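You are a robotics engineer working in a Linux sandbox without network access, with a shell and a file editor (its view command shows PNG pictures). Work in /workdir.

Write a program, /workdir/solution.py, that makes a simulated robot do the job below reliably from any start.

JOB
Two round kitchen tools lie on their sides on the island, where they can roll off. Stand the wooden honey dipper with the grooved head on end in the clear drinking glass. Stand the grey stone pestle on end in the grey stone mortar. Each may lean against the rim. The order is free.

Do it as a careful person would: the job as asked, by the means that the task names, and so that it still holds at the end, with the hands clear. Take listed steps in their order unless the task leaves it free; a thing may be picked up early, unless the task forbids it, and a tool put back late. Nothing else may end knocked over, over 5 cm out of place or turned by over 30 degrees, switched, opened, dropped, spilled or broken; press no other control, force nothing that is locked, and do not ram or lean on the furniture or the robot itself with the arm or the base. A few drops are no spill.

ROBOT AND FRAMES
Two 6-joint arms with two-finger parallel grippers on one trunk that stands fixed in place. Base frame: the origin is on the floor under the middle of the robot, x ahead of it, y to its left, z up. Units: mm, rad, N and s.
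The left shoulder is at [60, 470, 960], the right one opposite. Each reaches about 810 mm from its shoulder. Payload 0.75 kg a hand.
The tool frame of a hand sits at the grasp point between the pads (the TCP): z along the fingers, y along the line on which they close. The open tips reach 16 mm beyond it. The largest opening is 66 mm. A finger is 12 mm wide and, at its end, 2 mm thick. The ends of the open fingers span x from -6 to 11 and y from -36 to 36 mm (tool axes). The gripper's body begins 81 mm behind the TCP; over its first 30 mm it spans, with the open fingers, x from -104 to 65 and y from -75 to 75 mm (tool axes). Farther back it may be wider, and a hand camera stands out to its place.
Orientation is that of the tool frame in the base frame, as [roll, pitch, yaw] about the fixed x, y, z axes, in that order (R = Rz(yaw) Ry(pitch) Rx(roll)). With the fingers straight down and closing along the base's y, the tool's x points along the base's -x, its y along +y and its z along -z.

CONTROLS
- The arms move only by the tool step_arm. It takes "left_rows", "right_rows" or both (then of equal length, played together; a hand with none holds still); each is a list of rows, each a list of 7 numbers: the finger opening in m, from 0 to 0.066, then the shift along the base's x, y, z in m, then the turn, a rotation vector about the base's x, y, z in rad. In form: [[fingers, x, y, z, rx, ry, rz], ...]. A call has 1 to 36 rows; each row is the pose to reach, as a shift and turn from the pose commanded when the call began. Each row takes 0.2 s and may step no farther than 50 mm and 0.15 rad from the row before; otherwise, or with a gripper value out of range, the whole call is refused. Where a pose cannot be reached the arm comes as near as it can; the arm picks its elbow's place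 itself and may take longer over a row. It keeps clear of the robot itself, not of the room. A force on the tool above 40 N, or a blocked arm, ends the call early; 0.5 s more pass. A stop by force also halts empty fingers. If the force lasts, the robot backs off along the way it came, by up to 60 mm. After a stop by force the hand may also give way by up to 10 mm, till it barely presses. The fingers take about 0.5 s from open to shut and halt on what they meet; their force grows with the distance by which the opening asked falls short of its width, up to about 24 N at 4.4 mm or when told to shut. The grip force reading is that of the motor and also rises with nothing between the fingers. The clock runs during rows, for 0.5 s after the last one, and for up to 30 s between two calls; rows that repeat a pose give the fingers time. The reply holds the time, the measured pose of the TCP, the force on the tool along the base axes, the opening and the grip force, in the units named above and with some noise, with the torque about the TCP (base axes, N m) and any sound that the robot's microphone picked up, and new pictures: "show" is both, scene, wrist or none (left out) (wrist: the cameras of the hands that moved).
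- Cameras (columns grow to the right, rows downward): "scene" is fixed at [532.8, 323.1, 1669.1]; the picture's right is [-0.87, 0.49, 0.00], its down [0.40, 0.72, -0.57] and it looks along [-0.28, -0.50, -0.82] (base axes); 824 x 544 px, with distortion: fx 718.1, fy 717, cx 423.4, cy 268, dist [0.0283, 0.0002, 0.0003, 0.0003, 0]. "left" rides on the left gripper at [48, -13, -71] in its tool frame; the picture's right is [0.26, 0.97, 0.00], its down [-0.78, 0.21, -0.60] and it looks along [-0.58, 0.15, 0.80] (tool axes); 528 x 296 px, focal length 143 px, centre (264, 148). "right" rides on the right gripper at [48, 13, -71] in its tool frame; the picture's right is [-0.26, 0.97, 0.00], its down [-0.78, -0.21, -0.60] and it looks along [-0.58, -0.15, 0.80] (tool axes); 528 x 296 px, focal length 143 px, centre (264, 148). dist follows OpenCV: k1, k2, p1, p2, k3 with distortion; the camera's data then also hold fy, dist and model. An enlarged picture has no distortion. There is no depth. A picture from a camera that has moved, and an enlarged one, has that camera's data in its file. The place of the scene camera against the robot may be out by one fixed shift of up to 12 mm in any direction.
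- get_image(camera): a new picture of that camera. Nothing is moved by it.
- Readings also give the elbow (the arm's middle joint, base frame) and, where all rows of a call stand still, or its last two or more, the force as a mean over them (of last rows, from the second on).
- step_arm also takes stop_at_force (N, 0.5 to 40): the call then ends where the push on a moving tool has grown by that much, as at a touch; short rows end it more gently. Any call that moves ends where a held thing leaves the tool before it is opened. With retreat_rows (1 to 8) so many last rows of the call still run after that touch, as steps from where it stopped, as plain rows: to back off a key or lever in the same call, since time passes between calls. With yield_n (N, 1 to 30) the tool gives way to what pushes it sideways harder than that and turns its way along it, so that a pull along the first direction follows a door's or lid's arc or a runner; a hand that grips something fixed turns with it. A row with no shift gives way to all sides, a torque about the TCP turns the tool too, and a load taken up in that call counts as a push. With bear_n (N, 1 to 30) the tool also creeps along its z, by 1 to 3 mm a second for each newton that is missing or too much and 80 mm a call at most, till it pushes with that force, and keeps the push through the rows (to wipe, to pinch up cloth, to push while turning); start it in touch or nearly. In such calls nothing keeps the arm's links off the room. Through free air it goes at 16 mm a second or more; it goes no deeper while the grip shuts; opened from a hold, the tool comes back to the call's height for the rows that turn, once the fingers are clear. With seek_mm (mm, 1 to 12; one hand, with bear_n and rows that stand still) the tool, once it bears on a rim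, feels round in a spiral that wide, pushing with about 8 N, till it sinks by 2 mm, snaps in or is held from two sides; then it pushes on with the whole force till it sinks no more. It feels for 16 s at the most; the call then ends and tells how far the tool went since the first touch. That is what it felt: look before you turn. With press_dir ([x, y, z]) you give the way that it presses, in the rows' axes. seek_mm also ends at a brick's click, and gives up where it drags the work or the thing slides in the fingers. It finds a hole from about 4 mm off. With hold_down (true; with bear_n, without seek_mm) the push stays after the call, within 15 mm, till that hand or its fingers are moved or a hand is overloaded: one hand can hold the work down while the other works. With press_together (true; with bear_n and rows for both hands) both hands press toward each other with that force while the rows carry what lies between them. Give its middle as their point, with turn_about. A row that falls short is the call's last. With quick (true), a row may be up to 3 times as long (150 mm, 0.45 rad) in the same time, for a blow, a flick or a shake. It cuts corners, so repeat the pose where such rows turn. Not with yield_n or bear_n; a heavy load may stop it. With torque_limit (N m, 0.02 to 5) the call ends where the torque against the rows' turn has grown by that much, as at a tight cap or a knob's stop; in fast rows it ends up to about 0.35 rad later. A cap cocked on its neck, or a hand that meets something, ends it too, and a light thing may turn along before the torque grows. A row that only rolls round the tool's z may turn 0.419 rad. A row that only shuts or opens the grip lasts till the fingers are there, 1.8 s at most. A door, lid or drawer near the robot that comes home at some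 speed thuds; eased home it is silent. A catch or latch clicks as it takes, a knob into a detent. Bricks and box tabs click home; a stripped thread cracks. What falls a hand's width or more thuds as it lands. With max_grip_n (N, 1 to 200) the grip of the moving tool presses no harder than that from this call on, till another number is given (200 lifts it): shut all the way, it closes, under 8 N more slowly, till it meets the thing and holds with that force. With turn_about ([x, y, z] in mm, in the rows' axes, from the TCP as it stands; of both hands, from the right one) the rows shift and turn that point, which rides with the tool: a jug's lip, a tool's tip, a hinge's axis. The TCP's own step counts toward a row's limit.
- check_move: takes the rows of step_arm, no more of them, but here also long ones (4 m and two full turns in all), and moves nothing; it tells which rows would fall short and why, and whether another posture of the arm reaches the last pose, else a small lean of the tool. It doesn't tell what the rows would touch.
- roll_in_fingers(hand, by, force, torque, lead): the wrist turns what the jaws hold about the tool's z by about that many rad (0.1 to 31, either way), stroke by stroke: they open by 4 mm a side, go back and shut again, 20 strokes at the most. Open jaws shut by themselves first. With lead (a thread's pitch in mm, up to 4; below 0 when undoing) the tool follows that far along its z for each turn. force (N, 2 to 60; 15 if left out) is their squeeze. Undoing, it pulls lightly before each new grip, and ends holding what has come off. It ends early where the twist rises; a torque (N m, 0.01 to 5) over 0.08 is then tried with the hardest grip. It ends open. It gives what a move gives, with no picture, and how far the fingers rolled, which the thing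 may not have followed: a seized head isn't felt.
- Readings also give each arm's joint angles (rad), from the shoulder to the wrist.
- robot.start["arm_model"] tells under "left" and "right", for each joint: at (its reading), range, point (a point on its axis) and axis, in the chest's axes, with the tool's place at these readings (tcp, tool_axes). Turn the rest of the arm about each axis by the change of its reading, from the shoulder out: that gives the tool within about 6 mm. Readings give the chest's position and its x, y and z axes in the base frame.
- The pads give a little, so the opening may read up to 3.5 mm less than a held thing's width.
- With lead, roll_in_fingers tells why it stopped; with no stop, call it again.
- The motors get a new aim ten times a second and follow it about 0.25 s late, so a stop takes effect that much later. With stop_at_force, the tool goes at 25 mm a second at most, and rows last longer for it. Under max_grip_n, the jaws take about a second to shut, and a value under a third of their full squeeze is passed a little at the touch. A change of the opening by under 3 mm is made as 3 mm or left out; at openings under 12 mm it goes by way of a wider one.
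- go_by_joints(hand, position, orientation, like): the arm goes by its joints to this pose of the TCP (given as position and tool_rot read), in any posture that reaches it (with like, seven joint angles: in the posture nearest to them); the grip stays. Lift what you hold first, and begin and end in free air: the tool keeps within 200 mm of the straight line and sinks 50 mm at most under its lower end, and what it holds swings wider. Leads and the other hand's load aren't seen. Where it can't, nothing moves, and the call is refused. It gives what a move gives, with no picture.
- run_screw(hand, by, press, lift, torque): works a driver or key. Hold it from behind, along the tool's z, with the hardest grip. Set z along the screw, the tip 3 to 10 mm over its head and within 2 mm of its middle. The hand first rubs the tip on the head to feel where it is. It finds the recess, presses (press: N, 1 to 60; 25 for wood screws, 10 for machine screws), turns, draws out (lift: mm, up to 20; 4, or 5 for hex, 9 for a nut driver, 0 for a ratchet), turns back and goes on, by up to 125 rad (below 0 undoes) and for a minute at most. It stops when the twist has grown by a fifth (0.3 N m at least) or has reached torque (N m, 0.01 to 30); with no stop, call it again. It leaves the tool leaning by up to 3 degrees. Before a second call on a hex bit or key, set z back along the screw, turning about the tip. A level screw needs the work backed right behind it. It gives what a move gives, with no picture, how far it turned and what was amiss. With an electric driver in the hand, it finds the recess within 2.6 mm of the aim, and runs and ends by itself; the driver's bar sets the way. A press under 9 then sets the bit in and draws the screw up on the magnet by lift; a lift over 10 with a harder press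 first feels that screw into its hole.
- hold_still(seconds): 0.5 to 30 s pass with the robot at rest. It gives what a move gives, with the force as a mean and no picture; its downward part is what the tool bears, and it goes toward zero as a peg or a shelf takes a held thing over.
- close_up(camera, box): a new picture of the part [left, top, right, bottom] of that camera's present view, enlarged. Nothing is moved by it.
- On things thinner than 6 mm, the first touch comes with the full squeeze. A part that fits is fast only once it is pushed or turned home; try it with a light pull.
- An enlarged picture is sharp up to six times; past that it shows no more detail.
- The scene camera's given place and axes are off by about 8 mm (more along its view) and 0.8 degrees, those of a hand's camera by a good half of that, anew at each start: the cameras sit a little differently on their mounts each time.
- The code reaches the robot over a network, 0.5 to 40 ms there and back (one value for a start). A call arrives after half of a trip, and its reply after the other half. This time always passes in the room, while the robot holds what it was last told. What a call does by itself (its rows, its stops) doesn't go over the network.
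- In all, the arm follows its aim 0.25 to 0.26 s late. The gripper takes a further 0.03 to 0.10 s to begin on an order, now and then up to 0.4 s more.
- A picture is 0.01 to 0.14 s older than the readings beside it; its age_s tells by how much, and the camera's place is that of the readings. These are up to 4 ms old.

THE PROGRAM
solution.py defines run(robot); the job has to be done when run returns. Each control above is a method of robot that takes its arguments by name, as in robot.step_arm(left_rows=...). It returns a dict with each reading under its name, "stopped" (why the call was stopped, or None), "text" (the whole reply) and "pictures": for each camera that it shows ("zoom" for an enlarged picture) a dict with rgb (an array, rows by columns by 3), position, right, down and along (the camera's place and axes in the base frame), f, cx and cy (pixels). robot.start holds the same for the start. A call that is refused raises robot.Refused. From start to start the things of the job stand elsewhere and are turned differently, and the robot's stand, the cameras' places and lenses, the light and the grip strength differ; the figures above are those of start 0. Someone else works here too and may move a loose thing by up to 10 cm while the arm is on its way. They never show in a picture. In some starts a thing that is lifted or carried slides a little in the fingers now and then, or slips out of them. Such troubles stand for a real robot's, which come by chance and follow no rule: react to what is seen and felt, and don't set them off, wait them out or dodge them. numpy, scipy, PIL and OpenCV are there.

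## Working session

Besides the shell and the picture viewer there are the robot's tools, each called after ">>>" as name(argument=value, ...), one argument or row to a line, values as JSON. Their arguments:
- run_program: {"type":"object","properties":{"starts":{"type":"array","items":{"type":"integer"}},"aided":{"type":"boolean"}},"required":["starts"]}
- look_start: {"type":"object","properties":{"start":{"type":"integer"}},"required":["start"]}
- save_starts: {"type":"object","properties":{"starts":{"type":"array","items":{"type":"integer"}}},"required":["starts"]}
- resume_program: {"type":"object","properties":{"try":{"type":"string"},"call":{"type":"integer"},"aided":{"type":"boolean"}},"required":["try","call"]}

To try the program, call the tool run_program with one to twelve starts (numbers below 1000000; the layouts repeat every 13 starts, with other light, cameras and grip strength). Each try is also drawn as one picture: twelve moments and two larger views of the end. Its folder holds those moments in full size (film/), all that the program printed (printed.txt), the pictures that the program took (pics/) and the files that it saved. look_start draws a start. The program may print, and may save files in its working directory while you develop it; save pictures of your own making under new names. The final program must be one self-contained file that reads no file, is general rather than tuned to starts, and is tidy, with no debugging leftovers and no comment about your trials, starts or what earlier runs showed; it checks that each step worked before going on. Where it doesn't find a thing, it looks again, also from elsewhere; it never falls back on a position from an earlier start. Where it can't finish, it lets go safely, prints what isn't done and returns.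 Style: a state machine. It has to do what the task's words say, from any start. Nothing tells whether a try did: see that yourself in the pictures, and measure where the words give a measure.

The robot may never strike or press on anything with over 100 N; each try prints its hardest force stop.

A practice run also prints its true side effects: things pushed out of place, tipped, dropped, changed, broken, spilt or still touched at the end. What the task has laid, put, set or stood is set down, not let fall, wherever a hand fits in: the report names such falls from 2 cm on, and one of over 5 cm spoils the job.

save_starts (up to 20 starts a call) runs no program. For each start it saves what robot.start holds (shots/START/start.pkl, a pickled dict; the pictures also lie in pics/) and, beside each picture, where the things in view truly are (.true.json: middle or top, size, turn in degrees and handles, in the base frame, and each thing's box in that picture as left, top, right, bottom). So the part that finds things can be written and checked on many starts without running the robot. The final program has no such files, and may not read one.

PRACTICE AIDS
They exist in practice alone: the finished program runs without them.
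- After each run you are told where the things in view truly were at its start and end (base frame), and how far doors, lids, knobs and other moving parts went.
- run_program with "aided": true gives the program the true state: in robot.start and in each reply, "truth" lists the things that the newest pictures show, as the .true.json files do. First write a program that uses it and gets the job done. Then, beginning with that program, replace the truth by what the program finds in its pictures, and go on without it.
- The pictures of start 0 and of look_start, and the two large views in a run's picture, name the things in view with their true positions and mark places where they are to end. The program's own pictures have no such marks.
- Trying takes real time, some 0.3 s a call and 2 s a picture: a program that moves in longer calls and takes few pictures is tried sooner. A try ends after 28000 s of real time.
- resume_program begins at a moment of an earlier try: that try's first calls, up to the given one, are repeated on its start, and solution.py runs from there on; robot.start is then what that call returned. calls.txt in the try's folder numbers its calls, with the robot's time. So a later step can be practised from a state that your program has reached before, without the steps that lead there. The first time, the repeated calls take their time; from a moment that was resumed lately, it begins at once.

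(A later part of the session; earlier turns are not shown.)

>>> run_program(
  starts=[2,11],
  aided=true,
)

```text
start 2: the program ran to its end; ended at 137 s after 90 calls; force stops 0; side effects: none; picture: runs/010_start2/film.png
truly, at the start (base frame, mm): honey dipper middle [351.0, 64.0, 912.0], turned -82.0 degrees; pestle middle [357.0, -243.0, 919.0], turned -59.0 degrees; mortar top [510.0, -115.0, 924.0], turned 103.0 degrees; tumbler middle [448.0, 91.0, 946.0], turned 138.0 degrees; mortar middle [510.0, -115.0, 945.0], turned 103.0 degrees; parsley sprig middle [562.0, -428.0, 909.0], turned 94.0 degrees; piece of bread middle [649.0, -5.0, 980.0]; parsley sprig middle [612.0, -385.0, 909.0], turned 86.0 degrees; piece of bread middle [649.0, -24.0, 961.0]; piece of bread middle [655.0, -3.0, 961.0]; piece of bread middle [664.0, 26.0, 974.0]; piece of bread middle [664.0, -42.0, 971.0]; piece of bread middle [673.0, -25.0, 968.0]; piece of bread middle [691.0, 58.0, 977.0]; piece of bread middle [683.0, 51.0, 956.0]; piece of bread middle [687.0, 1.0, 981.0]
truly, at the end (base frame, mm): honey dipper middle [447.0, 67.0, 978.0], turned 87.0 degrees; tumbler top [448.0, 91.0, 912.0], turned 138.0 degrees; pestle middle [539.0, -95.0, 995.0], turned -137.0 degrees; mortar top [510.0, -115.0, 924.0], turned 103.0 degrees; parsley sprig middle [562.0, -428.0, 909.0], turned 94.0 degrees
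The pestle stands in the mortar.
The honey dipper stands in the glass.
{'pes': 27, 'hon': 20} cpu 22

start 11: the program ran to its end; ended at 204 s after 117 calls; force stops 0; side effects: none; picture: runs/010_start11/film.png
truly, at the start (base frame, mm): honey dipper middle [368.0, -36.0, 912.0], turned -57.0 degrees; pestle middle [504.0, -203.0, 919.0], turned -173.0 degrees; mortar top [547.0, -323.0, 924.0], turned 101.0 degrees; mortar middle [547.0, -323.0, 945.0], turned 101.0 degrees; tumbler middle [509.0, -59.0, 946.0], turned 88.0 degrees; parsley sprig middle [612.0, -478.0, 909.0], turned 94.0 degrees; piece of bread middle [699.0, -74.0, 961.0]
truly, at the end (base frame, mm): honey dipper middle [510.0, -33.0, 978.0], turned -92.0 degrees; pestle middle [506.0, -325.0, 996.0], turned 7.0 degrees; mortar top [547.0, -324.0, 924.0], turned 100.0 degrees; mortar middle [547.0, -324.0, 945.0], turned 100.0 degrees; parsley sprig middle [612.0, -478.0, 909.0], turned 94.0 degrees
grasp: the fingers don't get down to the island
aim: the honey dipper is not under the hand
The pestle stands in the mortar.
The honey dipper stands in the glass.
{'pes': 23, 'hon': 20} cpu 28
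```

```bash
cd /workdir; cat > dev/tr.sh <<'E'
#!/bin/bash
# condensed trace
sed -e '/get_image/d;/close_up/d' -e 's/np.float64//g;s/\.0\([],]\)/\1/g;s/ rows / /;s/honey dipper/dip/;s/  */ /g;s/, /,/g' /workdir/runs/$1/trace.txt | awk '/STATE survey/{sv=1} /STATE choose/{sv=0} !(sv && /fit_(pot|lying)/ && (/sup 0\.[0-6]/ || /fit_pot/))' | cut -c1-${2:-140}
E
chmod +x dev/tr.sh; dev/tr.sh 010_start11
```

```text
STATE survey None bias [0,0,0]
 1 t 2.6 l 10 [66,-120,-20,67] -> [280.4,449.8,1173.6] F [11.1,1,8.8] op 65.9 
 2 t 5.8 r 13 [66,-44,-182,62] -> [279.8,-450.7,1173.4] F [9.7,2.9,7.5] op 65.9 
 fit 2 fit_lying pestle [491,-193,917] yaw -172 lean 93 sup 0.95 err [-13,10,-2]
 fit 4 fit_lying dip [352,-26,908] yaw -56 lean 94 sup 0.95 err [-16,10,-4]
STATE choose None bias [0,0,0]
STATE approach pestle Grip(hand='right',side=-1,s=108,tilt=0.17,gap=46,roll=(-0.15),skew=(0.12),draw=(70.0)) bias [0,0,0]
 8 t 18.7 r 36 [46,173,181,-119] -> [447.8,-271.9,1053.5] F [-17.4,-10.6,-7.8] op 46.0 
 9 t 21.8 r 13 [46,10,48,-44] -> [458.1,-222.8,1008.6] F [-2,-1.8,2.6] op 46.0 
 fit 6 fit_lying pestle [504,-198,917] yaw -174 lean 93 sup 0.92 err [0,5,-2]
STATE aim pestle bias [13,-5,0]
 11 t 24.1 r 8 [46,77,26,-55] -> [516.2,-201,966.8] F [-5,-3.3,1.5] op 46.0 
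 fit 7 fit_lying pestle [510,-198,917] yaw -173 lean 93 sup 0.94 err [6,5,-2]
STATE grasp pestle bias [19,-5,0]
 13 t 25.1 r 4 [46,24,7,-24] -> [515.7,-201.9,958.5] F [4.3,3.8,3.6] op 46.0 
 14 t 25.9 r 4 [46,24,8,-28] -> [517.7,-202.2,949.6] F [0.8,0.7,0.6] op 46.0 
 15 t 26.6 r 4 [46,22,8,-19] -> [520,-201.3,943.3] F [0,0.3,-3.2] op 46.0 
 16 t 27.4 r 3 [46,20,7,-13] -> [520.1,-201.7,937.6] F [0.6,1.4,-4.9] op 46.0 
 17 t 28.5 r 3 [46,-0,-0,11] -> [521.8,-202.3,945.3] F [0.7,0.6,-6.4] op 46.0 
 !! Setback("the fingers don't get down to the island")
STATE recover pestle bias [19,-5,0]
STATE survey pestle bias [19,-5,0]
 18 t 30.6 r 8 [46,-53,-28,80] -> [472.7,-230.5,1029] F [23.1,14,5.6] op 46.0 
 19 t 38.4 r 36 [66,-146,-198,138] -> [327.5,-426.3,1182.2] F [12.7,2.8,9.3] op 65.9 
 20 t 41.5 r 13 [66,-46,-23,3] -> [281.1,-451,1187.9] F [9.9,1.7,9.2] op 65.9 
 fit 10 fit_lying pestle [510,-199,917] yaw -172 lean 93 sup 0.95 err [6,4,-2]
 fit 12 fit_lying dip [371,-31,908] yaw -56 lean 94 sup 0.95 err [3,5,-4]
STATE choose pestle bias [19,-5,0]
STATE approach pestle Grip(hand='right',side=-1,s=108,tilt=0,gap=46,roll=(-0.15),skew=(0.0),draw=(70.0)) bias [19,-5,0]
 26 t 55.0 r 36 [46,186,182,-140] -> [461.7,-270.9,1045.8] F [-15.2,-9.2,-7.1] op 46.0 
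 27 t 58.0 r 12 [46,13,44,-39] -> [474.4,-226.1,1006.4] F [-4.8,-4,0.7] op 46.0 
 fit 14 fit_lying pestle [505,-198,917] yaw -174 lean 93 sup 0.93 err [1,5,-2]
STATE aim pestle bias [14,-6,0]
 29 t 60.2 r 7 [46,61,29,-54] -> [534.7,-195.7,950.3] F [-23.9,-15.1,-6.3] op 46.0 
 fit 15 fit_lying pestle [504,-200,917] yaw -174 lean 93 sup 0.95 err [0,3,-2]
STATE grasp pestle bias [13,-8,0]
 31 t 61.6 r 2 [46,-2,-1,7] -> [533.4,-198.2,939.7] F [27.5,16.9,3.8] op 46.0 
 32 t 62.5 r 2 [46,-0,2,-10] -> [533.4,-198.2,929.5] F [27.4,17,3.5] op 46.0 
 33 t 63.7 r 3 [46,0,0,-5] -> [533.1,-198.2,924.6] F [21.1,12.5,1] op 46.0 
 34 t 64.8 r 3 [46,0,-0,-5] -> [532.5,-198.3,920.8] F [26.1,16.3,3.2] op 46.0 
 35 t 66.0 r 3 [46,0,0,-5] -> [532.5,-198.1,920.7] F [23.6,14.6,5.6] op 45.8 
 36 t 67.1 r 2 [34,0,-0,0] -> [532.8,-197.8,919.9] F [22.8,15.2,3.1] op 33.6 
 37 t 68.7 r 4 [0,-0,0,0] -> [532.6,-197.7,920] F [9.8,6.7,0.3] op 26.0 
STATE lift pestle bias [13,-8,0]
 38 t 69.8 r 3 [0,1,1,17] -> [533.2,-197.1,938.6] F [-15.2,-10.1,-9] op 25.8 
 39 t 72.2 r 9 [0,-32,-16,86] -> [506.8,-209.5,1013.8] F [17.1,10.3,-1.9] op 25.3 
 fit 16 fit_held pestle [502,-216,991] yaw -150 lean 21 s 100 z0 -0 tilt 72 sup 0.91 err [9,2,8]
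STATE carry pestle bias [13,-8,0]
 41 t 79.9 r 34 [0,19,-104,90] -> [520.8,-313.8,1128.7] F [0.8,1,3.8] op 25.3 
STATE line_up pestle bias [13,-8,0]
 fit 17 fit_held pestle [529,-318,1106] yaw -13 lean 19 s 101 z0 -1 tilt 68 sup 0.6 err [-3,-1,9]
 fit 18 fit_pot mortar [551,-322,990] sup 0.7 err [4,1]
 fit 19 fit_hanging pestle [539,-318,1108] yaw -18 lean 28 s 103 z0 1 tilt 77 sup 0.94 err [7,-1,11]
 44 t 83.2 r 7 [0,-11,-12,12] -> [516.3,-323.8,1123.7] F [15.9,8.3,4.4] op 25.3 
 fit 20 fit_held pestle [523,-325,1100] yaw 17 lean 14 s 101 z0 -1 tilt 68 sup 0.51 err [-1,-3,12]
 fit 21 fit_pot mortar [551,-322,990] sup 0.71 err [4,1]
 fit 22 fit_hanging pestle [533,-324,1102] yaw 2 lean 19 s 103 z0 2 tilt 74 sup 0.93 err [9,-1,14]
STATE lower pestle bias [13,-8,0]
 47 t 85.7 r 3 [0,1,1,-17] -> [516.6,-322.9,1106.6] F [15.5,6.9,2.9] op 25.3 
 48 t 87.4 r 6 [0,0,0,-34] -> [515.9,-323.5,1073.6] F [14.6,7.7,1.6] op 25.3 
 49 t 89.0 r 5 [0,3,2,-47] -> [514.3,-323.9,1042.3] F [1.4,-0.7,3.5] op 24.3 
 fit 23 fit_held pestle [511,-324,1030] yaw 117 lean 8 s 90 z0 -3 tilt 51 sup 0.72 err [-7,-3,24]
 fit 24 fit_pot mortar [551,-322,990] sup 0.72 err [4,1]
 fit 25 fit_hanging pestle [531,-324,1030] yaw 6 lean 11 s 92 z0 4 tilt 66 sup 0.93 err [14,-3,25]
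STATE set_down pestle bias [13,-8,0]
 52 t 92.2 r 6 [0,-15,-1,-2] -> [502.1,-324.1,1032.9] F [13.4,4.4,4.5] op 23.9 
 53 t 93.4 r 3 [0,-1,-4,-9] -> [500.7,-325.6,1032.5] F [7.6,4.7,9.4] op 23.9 
 54 t 94.5 r 3 [0,-1,-1,-10] -> [500,-326.5,1032.2] F [4.7,4.8,15.2] op 23.9 
 55 t 95.7 r 3 [0,2,1,-21] -> [501.4,-326.6,1032.1] F [-9.1,0.6,23.2] op 23.8 
STATE release pestle bias [13,-8,0]
 56 t 96.8 r 3 [29,0,0,0] -> [500.1,-328.3,1005.7] F [1.5,2.1,3.5] op 28.9 
 57 t 97.9 r 2 [42,0,-0,0] -> [499.4,-329,1004] F [-1.9,-0.6,2] op 42.0 
 58 t 100.3 r 9 [42,-41,0,85] -> [461.4,-328.6,1074.5] F [1.3,-0.2,-7.9] op 42.0 
 59 t 101.4 r 3 [42,0,0,26] -> [461.8,-328.6,1099] F [0.9,-0.2,-7.8] op 42.0 
STATE survey pestle bias [13,-8,0]
 60 t 109.3 r 36 [66,-173,-119,81] -> [286.1,-447.3,1195.2] F [-8.4,0.8,-11.6] op 65.9 
 61 t 111.8 r 10 [66,-1,-3,-17] -> [284.4,-451,1178.5] F [-5.2,1.5,-5.2] op 65.9 
 fit 28 fit_standing pestle [510,-325,996] yaw 7 lean 23 sup 0.95 err [4,0,-0]
 fit 29 fit_lying dip [365,-34,908] yaw -56 lean 94 sup 0.95 err [-3,2,-4]
STATE choose pestle bias [13,-8,0]
STATE approach dip Grip(hand='right',side=1,s=122,tilt=0.17,gap=48,roll=(0.15),skew=(0.0),draw=(35.0)) bias [13,-8,0]
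 67 t 123.5 r 33 [48,28,434,-157] -> [314.5,-19.4,1017.1] F [-8.1,-18.7,-5.5] op 47.9 
 fit 31 fit_lying dip [359,-30,908] yaw -58 lean 94 sup 0.95 err [-9,6,-4]
STATE aim dip bias [9,-3,0]
 69 t 125.8 r 7 [48,13,37,-65] -> [325.6,18,950.7] F [-9.6,-21.5,-3.3] op 47.9 
 fit 32 fit_lying dip [369,-15,908] yaw -69 lean 94 sup 0.23 err [-14,-39,0]
 !! Setback('the dip is not under the hand')
STATE recover dip bias [9,-3,0]
STATE survey dip bias [9,-3,0]
 71 t 128.0 r 7 [48,-15,-29,92] -> [312.4,-6.2,1022.4] F [0.9,0.4,-6.9] op 47.9 
 72 t 134.9 r 32 [66,-33,-445,145] -> [283.3,-451.9,1191.7] F [9.5,2.7,8.2] op 65.9 
 fit 35 fit_standing pestle [505,-320,996] yaw 8 lean 23 sup 0.95 err [-1,5,-0]
 fit 36 fit_lying dip [376,36,908] yaw -24 lean 94 sup 0.95 err [-7,12,0]
STATE choose dip bias [9,-3,0]
STATE approach dip Grip(hand='left',side=1,s=122,tilt=0.34,gap=48,roll=(0.0),skew=(0.0),draw=(0.0)) bias [9,-3,0]
 78 t 146.3 l 36 [48,88,-297,-123] -> [362,156.6,1049.1] F [-10.3,12.4,-5.4] op 48.1 
 79 t 150.1 l 16 [48,-45,-96,-43] -> [318.5,59,1007.5] F [-3.3,7.3,1] op 48.1 
 fit 38 fit_lying dip [385,32,908] yaw -26 lean 94 sup 0.93 err [2,8,0]
STATE aim dip bias [20,-5,0]
 81 t 151.8 l 5 [48,15,2,-59] -> [332.4,58.1,951.6] F [-0.4,-2.3,5.9] op 48.1 
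 fit 39 fit_lying dip [386,30,908] yaw -27 lean 94 sup 0.92 err [3,6,0]
STATE grasp dip bias [21,-7,0]
 83 t 153.0 l 2 [48,1,-1,-14] -> [334.6,57.4,937.5] F [2,-1.9,7] op 48.1 
 84 t 153.9 l 2 [48,-1,-1,-12] -> [335.1,56.9,926.1] F [0.9,-1.9,6.9] op 48.1 
 85 t 155.1 l 3 [48,0,0,-5] -> [334.3,57.6,921.1] F [1.2,-0.9,6.3] op 48.1 
 86 t 156.2 l 3 [48,0,0,-5] -> [334.3,57.8,914.9] F [1.2,-3.2,4.8] op 48.1 
 87 t 157.4 l 3 [48,0,0,-5] -> [334.8,57.5,914.3] F [0.4,-3.8,16.4] op 48.5 
 88 t 158.5 l 3 [48,-0,0,-5] -> [334.8,57.4,914.4] F [-1.7,-1.1,20.7] op 48.6 
 89 t 159.7 l 2 [16,-0,0,0] -> [338.6,61,914.2] F [-2.8,8,16.3] op 16.7 
 90 t 161.2 l 4 [0,0,0,0] -> [339.4,60.1,914.1] F [-1.9,8.2,13.9] op 7.4 
STATE lift dip bias [21,-7,0]
 91 t 162.4 l 3 [0,1,-3,35] -> [333.6,58.2,916.5] F [-0.4,1.6,-8.2] op 7.4 
 92 t 165.1 l 11 [0,46,31,103] -> [379.6,83.6,1017.1] F [1,-1.6,-8.5] op 7.4 
 fit 40 fit_held dip [430,57,1011] yaw -27 lean 94 s 123 z0 10 tilt 16 sup 0.91 err [3,4,0]
STATE carry dip bias [21,-7,0]
 94 t 173.2 l 36 [0,123,-93,138] -> [511.8,-12.8,1146.3] F [27,-17.9,6.1] op 7.2 
 95 t 176.1 l 12 [0,1,-8,-7] -> [515.2,-19.2,1139.7] F [21.8,-15.1,1] op 7.2 
STATE line_up dip bias [21,-7,0]
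 fit 41 fit_held dip [517,-36,1095] yaw -92 lean 13 s 115 z0 8 tilt 17 sup 0.91 err [-5,7,-7]
 fit 42 fit_pot glass [515,-55,992] sup 0.9 err [6,4]
 fit 43 fit_hanging dip [521,-34,1097] yaw -84 lean 22 s 112 z0 1 tilt 26 sup 0.95 err [-1,9,-5]
STATE lower dip bias [21,-7,0]
 98 t 178.1 l 3 [0,-8,-3,-17] -> [506,-21.5,1123.5] F [22.4,-14,-1] op 7.2 
 99 t 179.8 l 6 [0,4,-3,-57] -> [503.8,-20,1097.3] F [1.7,-1.5,5.7] op 7.2 
 100 t 182.0 l 8 [0,2,-1,-54] -> [505.3,-21.2,1043.1] F [2,-1.6,6.5] op 7.2 
 fit 44 fit_held dip [508,-40,999] yaw -90 lean 13 s 114 z0 9 tilt 16 sup 0.91 err [-5,5,-5]
 fit 45 fit_pot glass [515,-55,992] sup 0.92 err [6,4]
 fit 46 fit_hanging dip [515,-39,1002] yaw -83 lean 21 s 112 z0 4 tilt 25 sup 0.95 err [2,6,-2]
STATE set_down dip bias [21,-7,0]
 103 t 184.5 l 5 [0,-3,14,10] -> [503.3,-11.8,1025.8] F [17.4,-12.9,-4.7] op 7.2 
 104 t 185.6 l 3 [0,1,-1,9] -> [502.6,-11.4,1027.4] F [2.1,-1.3,-7.7] op 7.2 
 105 t 186.6 l 2 [0,2,-1,4] -> [504.9,-12.3,1032.1] F [6,-4.1,-7.8] op 7.2 
 106 t 187.7 l 3 [0,1,-0,-30] -> [504.2,-11.2,1031.1] F [3.9,-4.5,3.9] op 7.2 
 107 t 188.9 l 3 [0,0,0,-5] -> [503.5,-10,1029.4] F [2,-3.1,4.7] op 7.2 
STATE release dip bias [21,-7,0]
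 108 t 191.1 l 3 [12,0,0,0] -> [503.5,-10,1029.1] F [1.7,-0.8,1] op 12.2 
 109 t 192.0 l 2 [25,0,0,0] -> [503.4,-10,1029.1] F [1.3,-1.4,0.2] op 25.3 
 110 t 194.1 l 8 [25,-16,65,39] -> [492,52,1046.4] F [16.5,-11,-4.9] op 25.3 
 111 t 195.7 l 5 [25,1,-0,57] -> [492.5,51.8,1097.5] F [0.4,-0.8,-8.8] op 25.3 
STATE survey dip bias [21,-7,0]
 112 t 203.0 l 34 [66,-213,398,70] -> [280.9,452.2,1192.9] F [3.7,-1.1,-4.8] op 65.9 
 fit 49 fit_standing pestle [517,-324,996] yaw 7 lean 23 sup 0.95 err [11,1,-0]
 fit 50 fit_standing dip [512,-26,978] yaw -80 lean 20 sup 0.93 err [2,7,0]
STATE choose dip bias [21,-7,0]
```

View /workdir/runs/010_start11/film.png

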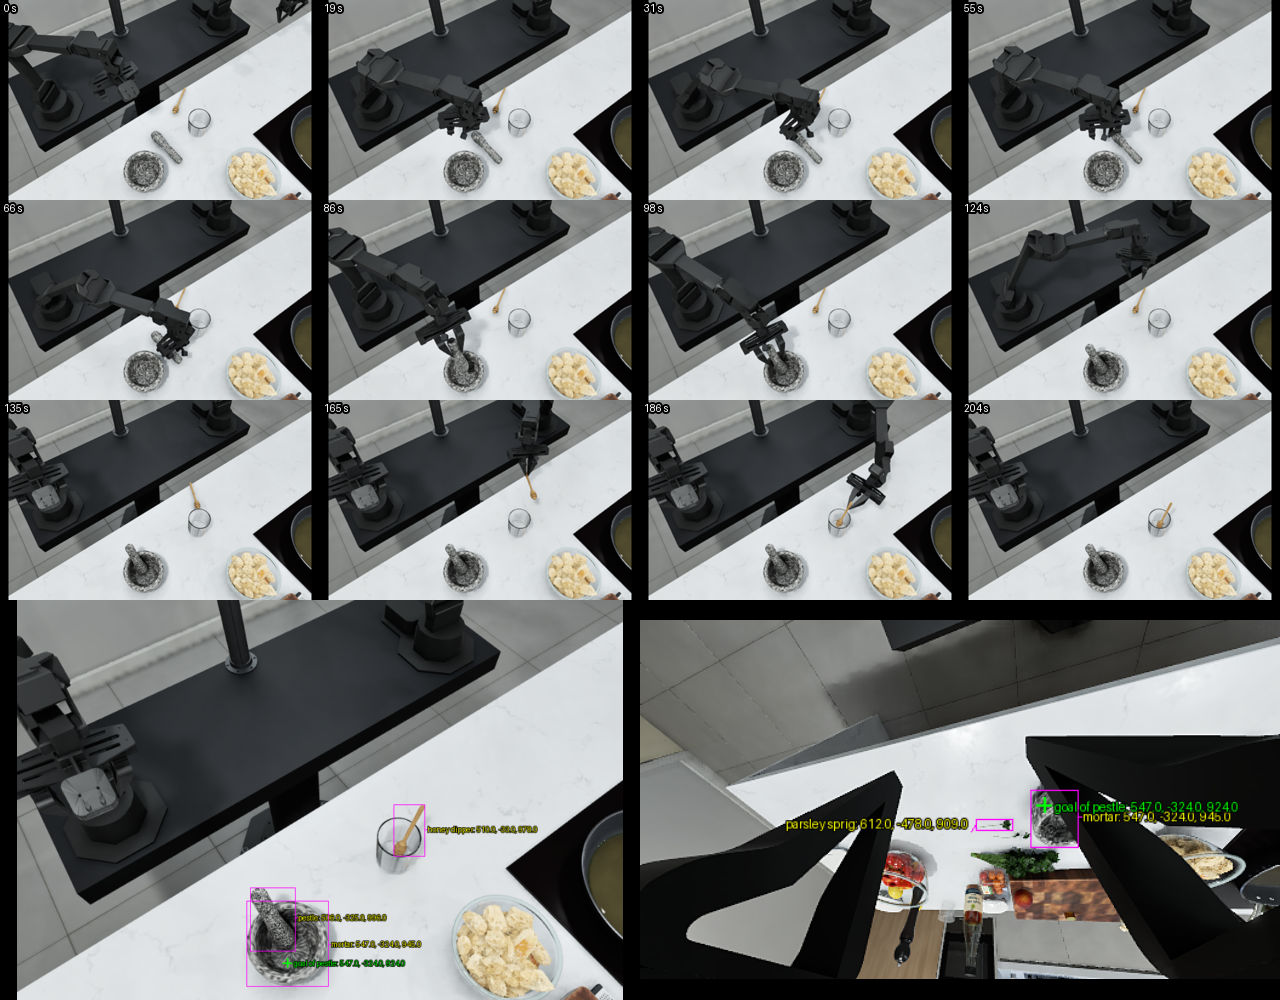

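```bash
cd /workdir; wc -l src/*.py dev/trace.py; cat build.sh; cat src/p0_head.py
```

```text
  177 src/p0_head.py
  390 src/p1_vision.py
  244 src/p2_plan.py
  135 src/p3_robot.py
  344 src/p4_job.py
   58 dev/trace.py
 1348 total
#!/bin/bash
# ./build.sh [dev]  -> solution.py
cd /workdir; cat src/p*.py > solution.py; [ "$1" = dev ] && cat dev/trace.py >> solution.py; python -c "import solution" && wc -l solution.py
"""Stand the honey dipper in the glass and the pestle in the mortar, each head down.

Lengths are in mm and angles in rad; places are in the base frame unless said otherwise.
"""
from collections import Counter
from dataclasses import dataclass, replace
from functools import cached_property
from itertools import product

import cv2
import numpy as np
from scipy.spatial.transform import Rotation

TABLE = 900.0
UP = np.array([0.0, 0.0, 1.0])
PAD = np.array([3.0, 0.0, 0.0])
WIDEST = 66.0


@dataclass(frozen=True)
class Pot:
    """A round vessel; heights are over the island's top."""
    name: str
    radius: float
    bore: float
    height: float
    floor: float
    clear: bool


@dataclass(frozen=True)
class Rod:
    """A round tool; its profile lists (distance from the head's tip, radius)."""
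    name: str
    pot: Pot
    length: float
    profile: tuple
    wooden: bool
    grips: tuple
    gaps: tuple
    lean: float

    def radius(self, s):
        return np.interp(s, *zip(*self.profile))

    @property
    def head(self):
        return max(self.profile, key=lambda ball: ball[1])

    def middle(self, line):
        return line.at(self.length / 2)

    def balls(self, line, count=7):
        """Rows of x, y, z, radius that fill the rod."""
        s = np.linspace(self.head[0] - 6, self.profile[-1][0], count)
        return np.column_stack([line.at(s), self.radius(s) + 2])


GLASS = Pot("glass", radius=39.5, bore=36.0, height=92.0, floor=11.0, clear=True)
MORTAR = Pot("mortar", radius=64.5, bore=51.0, height=90.0, floor=24.0, clear=False)
DIPPER = Rod("honey dipper", GLASS, 140.0, wooden=True, grips=(114.0, 122.0), gaps=(48.0, 26.0), lean=0.31,
             profile=((6.5, 6.5), (13.4, 10.3), (20.5, 11.7), (28.2, 10.2), (37.0, 6.5),
                      (44.5, 3.3), (136.0, 4.2)))
PESTLE = Rod("pestle", MORTAR, 151.0, wooden=False, grips=(108.0, 118.0), gaps=(66.0, 46.0), lean=0.38,
             profile=((17.5, 18.3), (24.0, 19.2), (78.0, 12.6), (139.0, 13.2)))
RODS = (PESTLE, DIPPER)


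# ---------------------------------------------------------------- geometry

def unit(v):
    return v / np.linalg.norm(v, axis=-1, keepdims=True)


def dot(a, b):
    return np.sum(a * b, axis=-1, keepdims=True)


def vec(*parts):
    return np.stack(np.broadcast_arrays(*parts), axis=-1).astype(float)


def level(yaw):
    return vec(np.cos(yaw), np.sin(yaw), 0.0)


def flat(v):
    return v * [1.0, 1.0, 0.0]


def size(v):
    return np.linalg.norm(v, axis=-1)


def bearing(v):
    return np.arctan2(v[..., 1], v[..., 0])


def wrap(angle):
    return (angle + np.pi) % (2 * np.pi) - np.pi


def about(axis, angle):
    """Rotation matrices about the x (0), y (1) or z (2) axis."""
    i, j = (axis + 1) % 3, (axis + 2) % 3
    m = np.zeros(np.shape(angle) + (3, 3))
    m[..., axis, axis] = 1.0
    m[..., i, i] = m[..., j, j] = np.cos(angle)
    m[..., j, i] = np.sin(angle)
    m[..., i, j] = -np.sin(angle)
    return m


def frame(first, second):
    """Axes as columns: along first, toward second, and across both."""
    second = unit(second - dot(second, first) * first)
    first = np.broadcast_to(first, second.shape)
    return np.stack([first, second, np.cross(first, second)], axis=-1)


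def turned(rotvec):
    return Rotation.from_rotvec(rotvec).as_matrix()


def turn_between(start, end):
    return Rotation.from_matrix(end @ np.swapaxes(start, -1, -2)).as_rotvec()


def apply(rot, v):
    return np.einsum("...ij,...j->...i", rot, v)


@dataclass
class Line:
    """Where a rod is: the tip of its head, and the direction from there to the handle's end."""
    tip: np.ndarray
    axis: np.ndarray

    def at(self, s):
        return self.tip + np.asarray(s)[..., None] * self.axis

    def shifted(self, by):
        return Line(self.tip + by, self.axis)


@dataclass
class Pose:
    """A tool frame, or an array of them: the origin (the TCP) and the axes as columns."""
    at: np.ndarray
    rot: np.ndarray

    def __getitem__(self, index):
        return Pose(self.at[index], self.rot[index])

    def to_base(self, points):
        origin = self.at if self.at.ndim == 1 else self.at[..., None, :]
        return points @ np.swapaxes(self.rot, -1, -2) + origin

    def carrying(self, line):
        return Line(self.at + apply(self.rot, line.tip), apply(self.rot, line.axis))

    def own(self, line):
        return Line((line.tip - self.at) @ self.rot, line.axis @ self.rot)

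    def shifted(self, by):
        return Pose(self.at + by, self.rot)


def lying(rod, x, y, yaw, rise=0.0, pitch=0.0):
    """A rod resting on its head and its handle's end, middle at x, y, head toward yaw."""
    (s0, r0), (s1, r1) = rod.head, rod.profile[-1]
    slope = (r1 - r0) / (s1 - s0)
    axis = unit(vec(-np.cos(yaw), -np.sin(yaw), slope + pitch))
    middle = vec(x, y, TABLE + r0 + slope * (rod.length / 2 - s0) + rise)
    return Line(middle - axis * rod.length / 2, axis)
```

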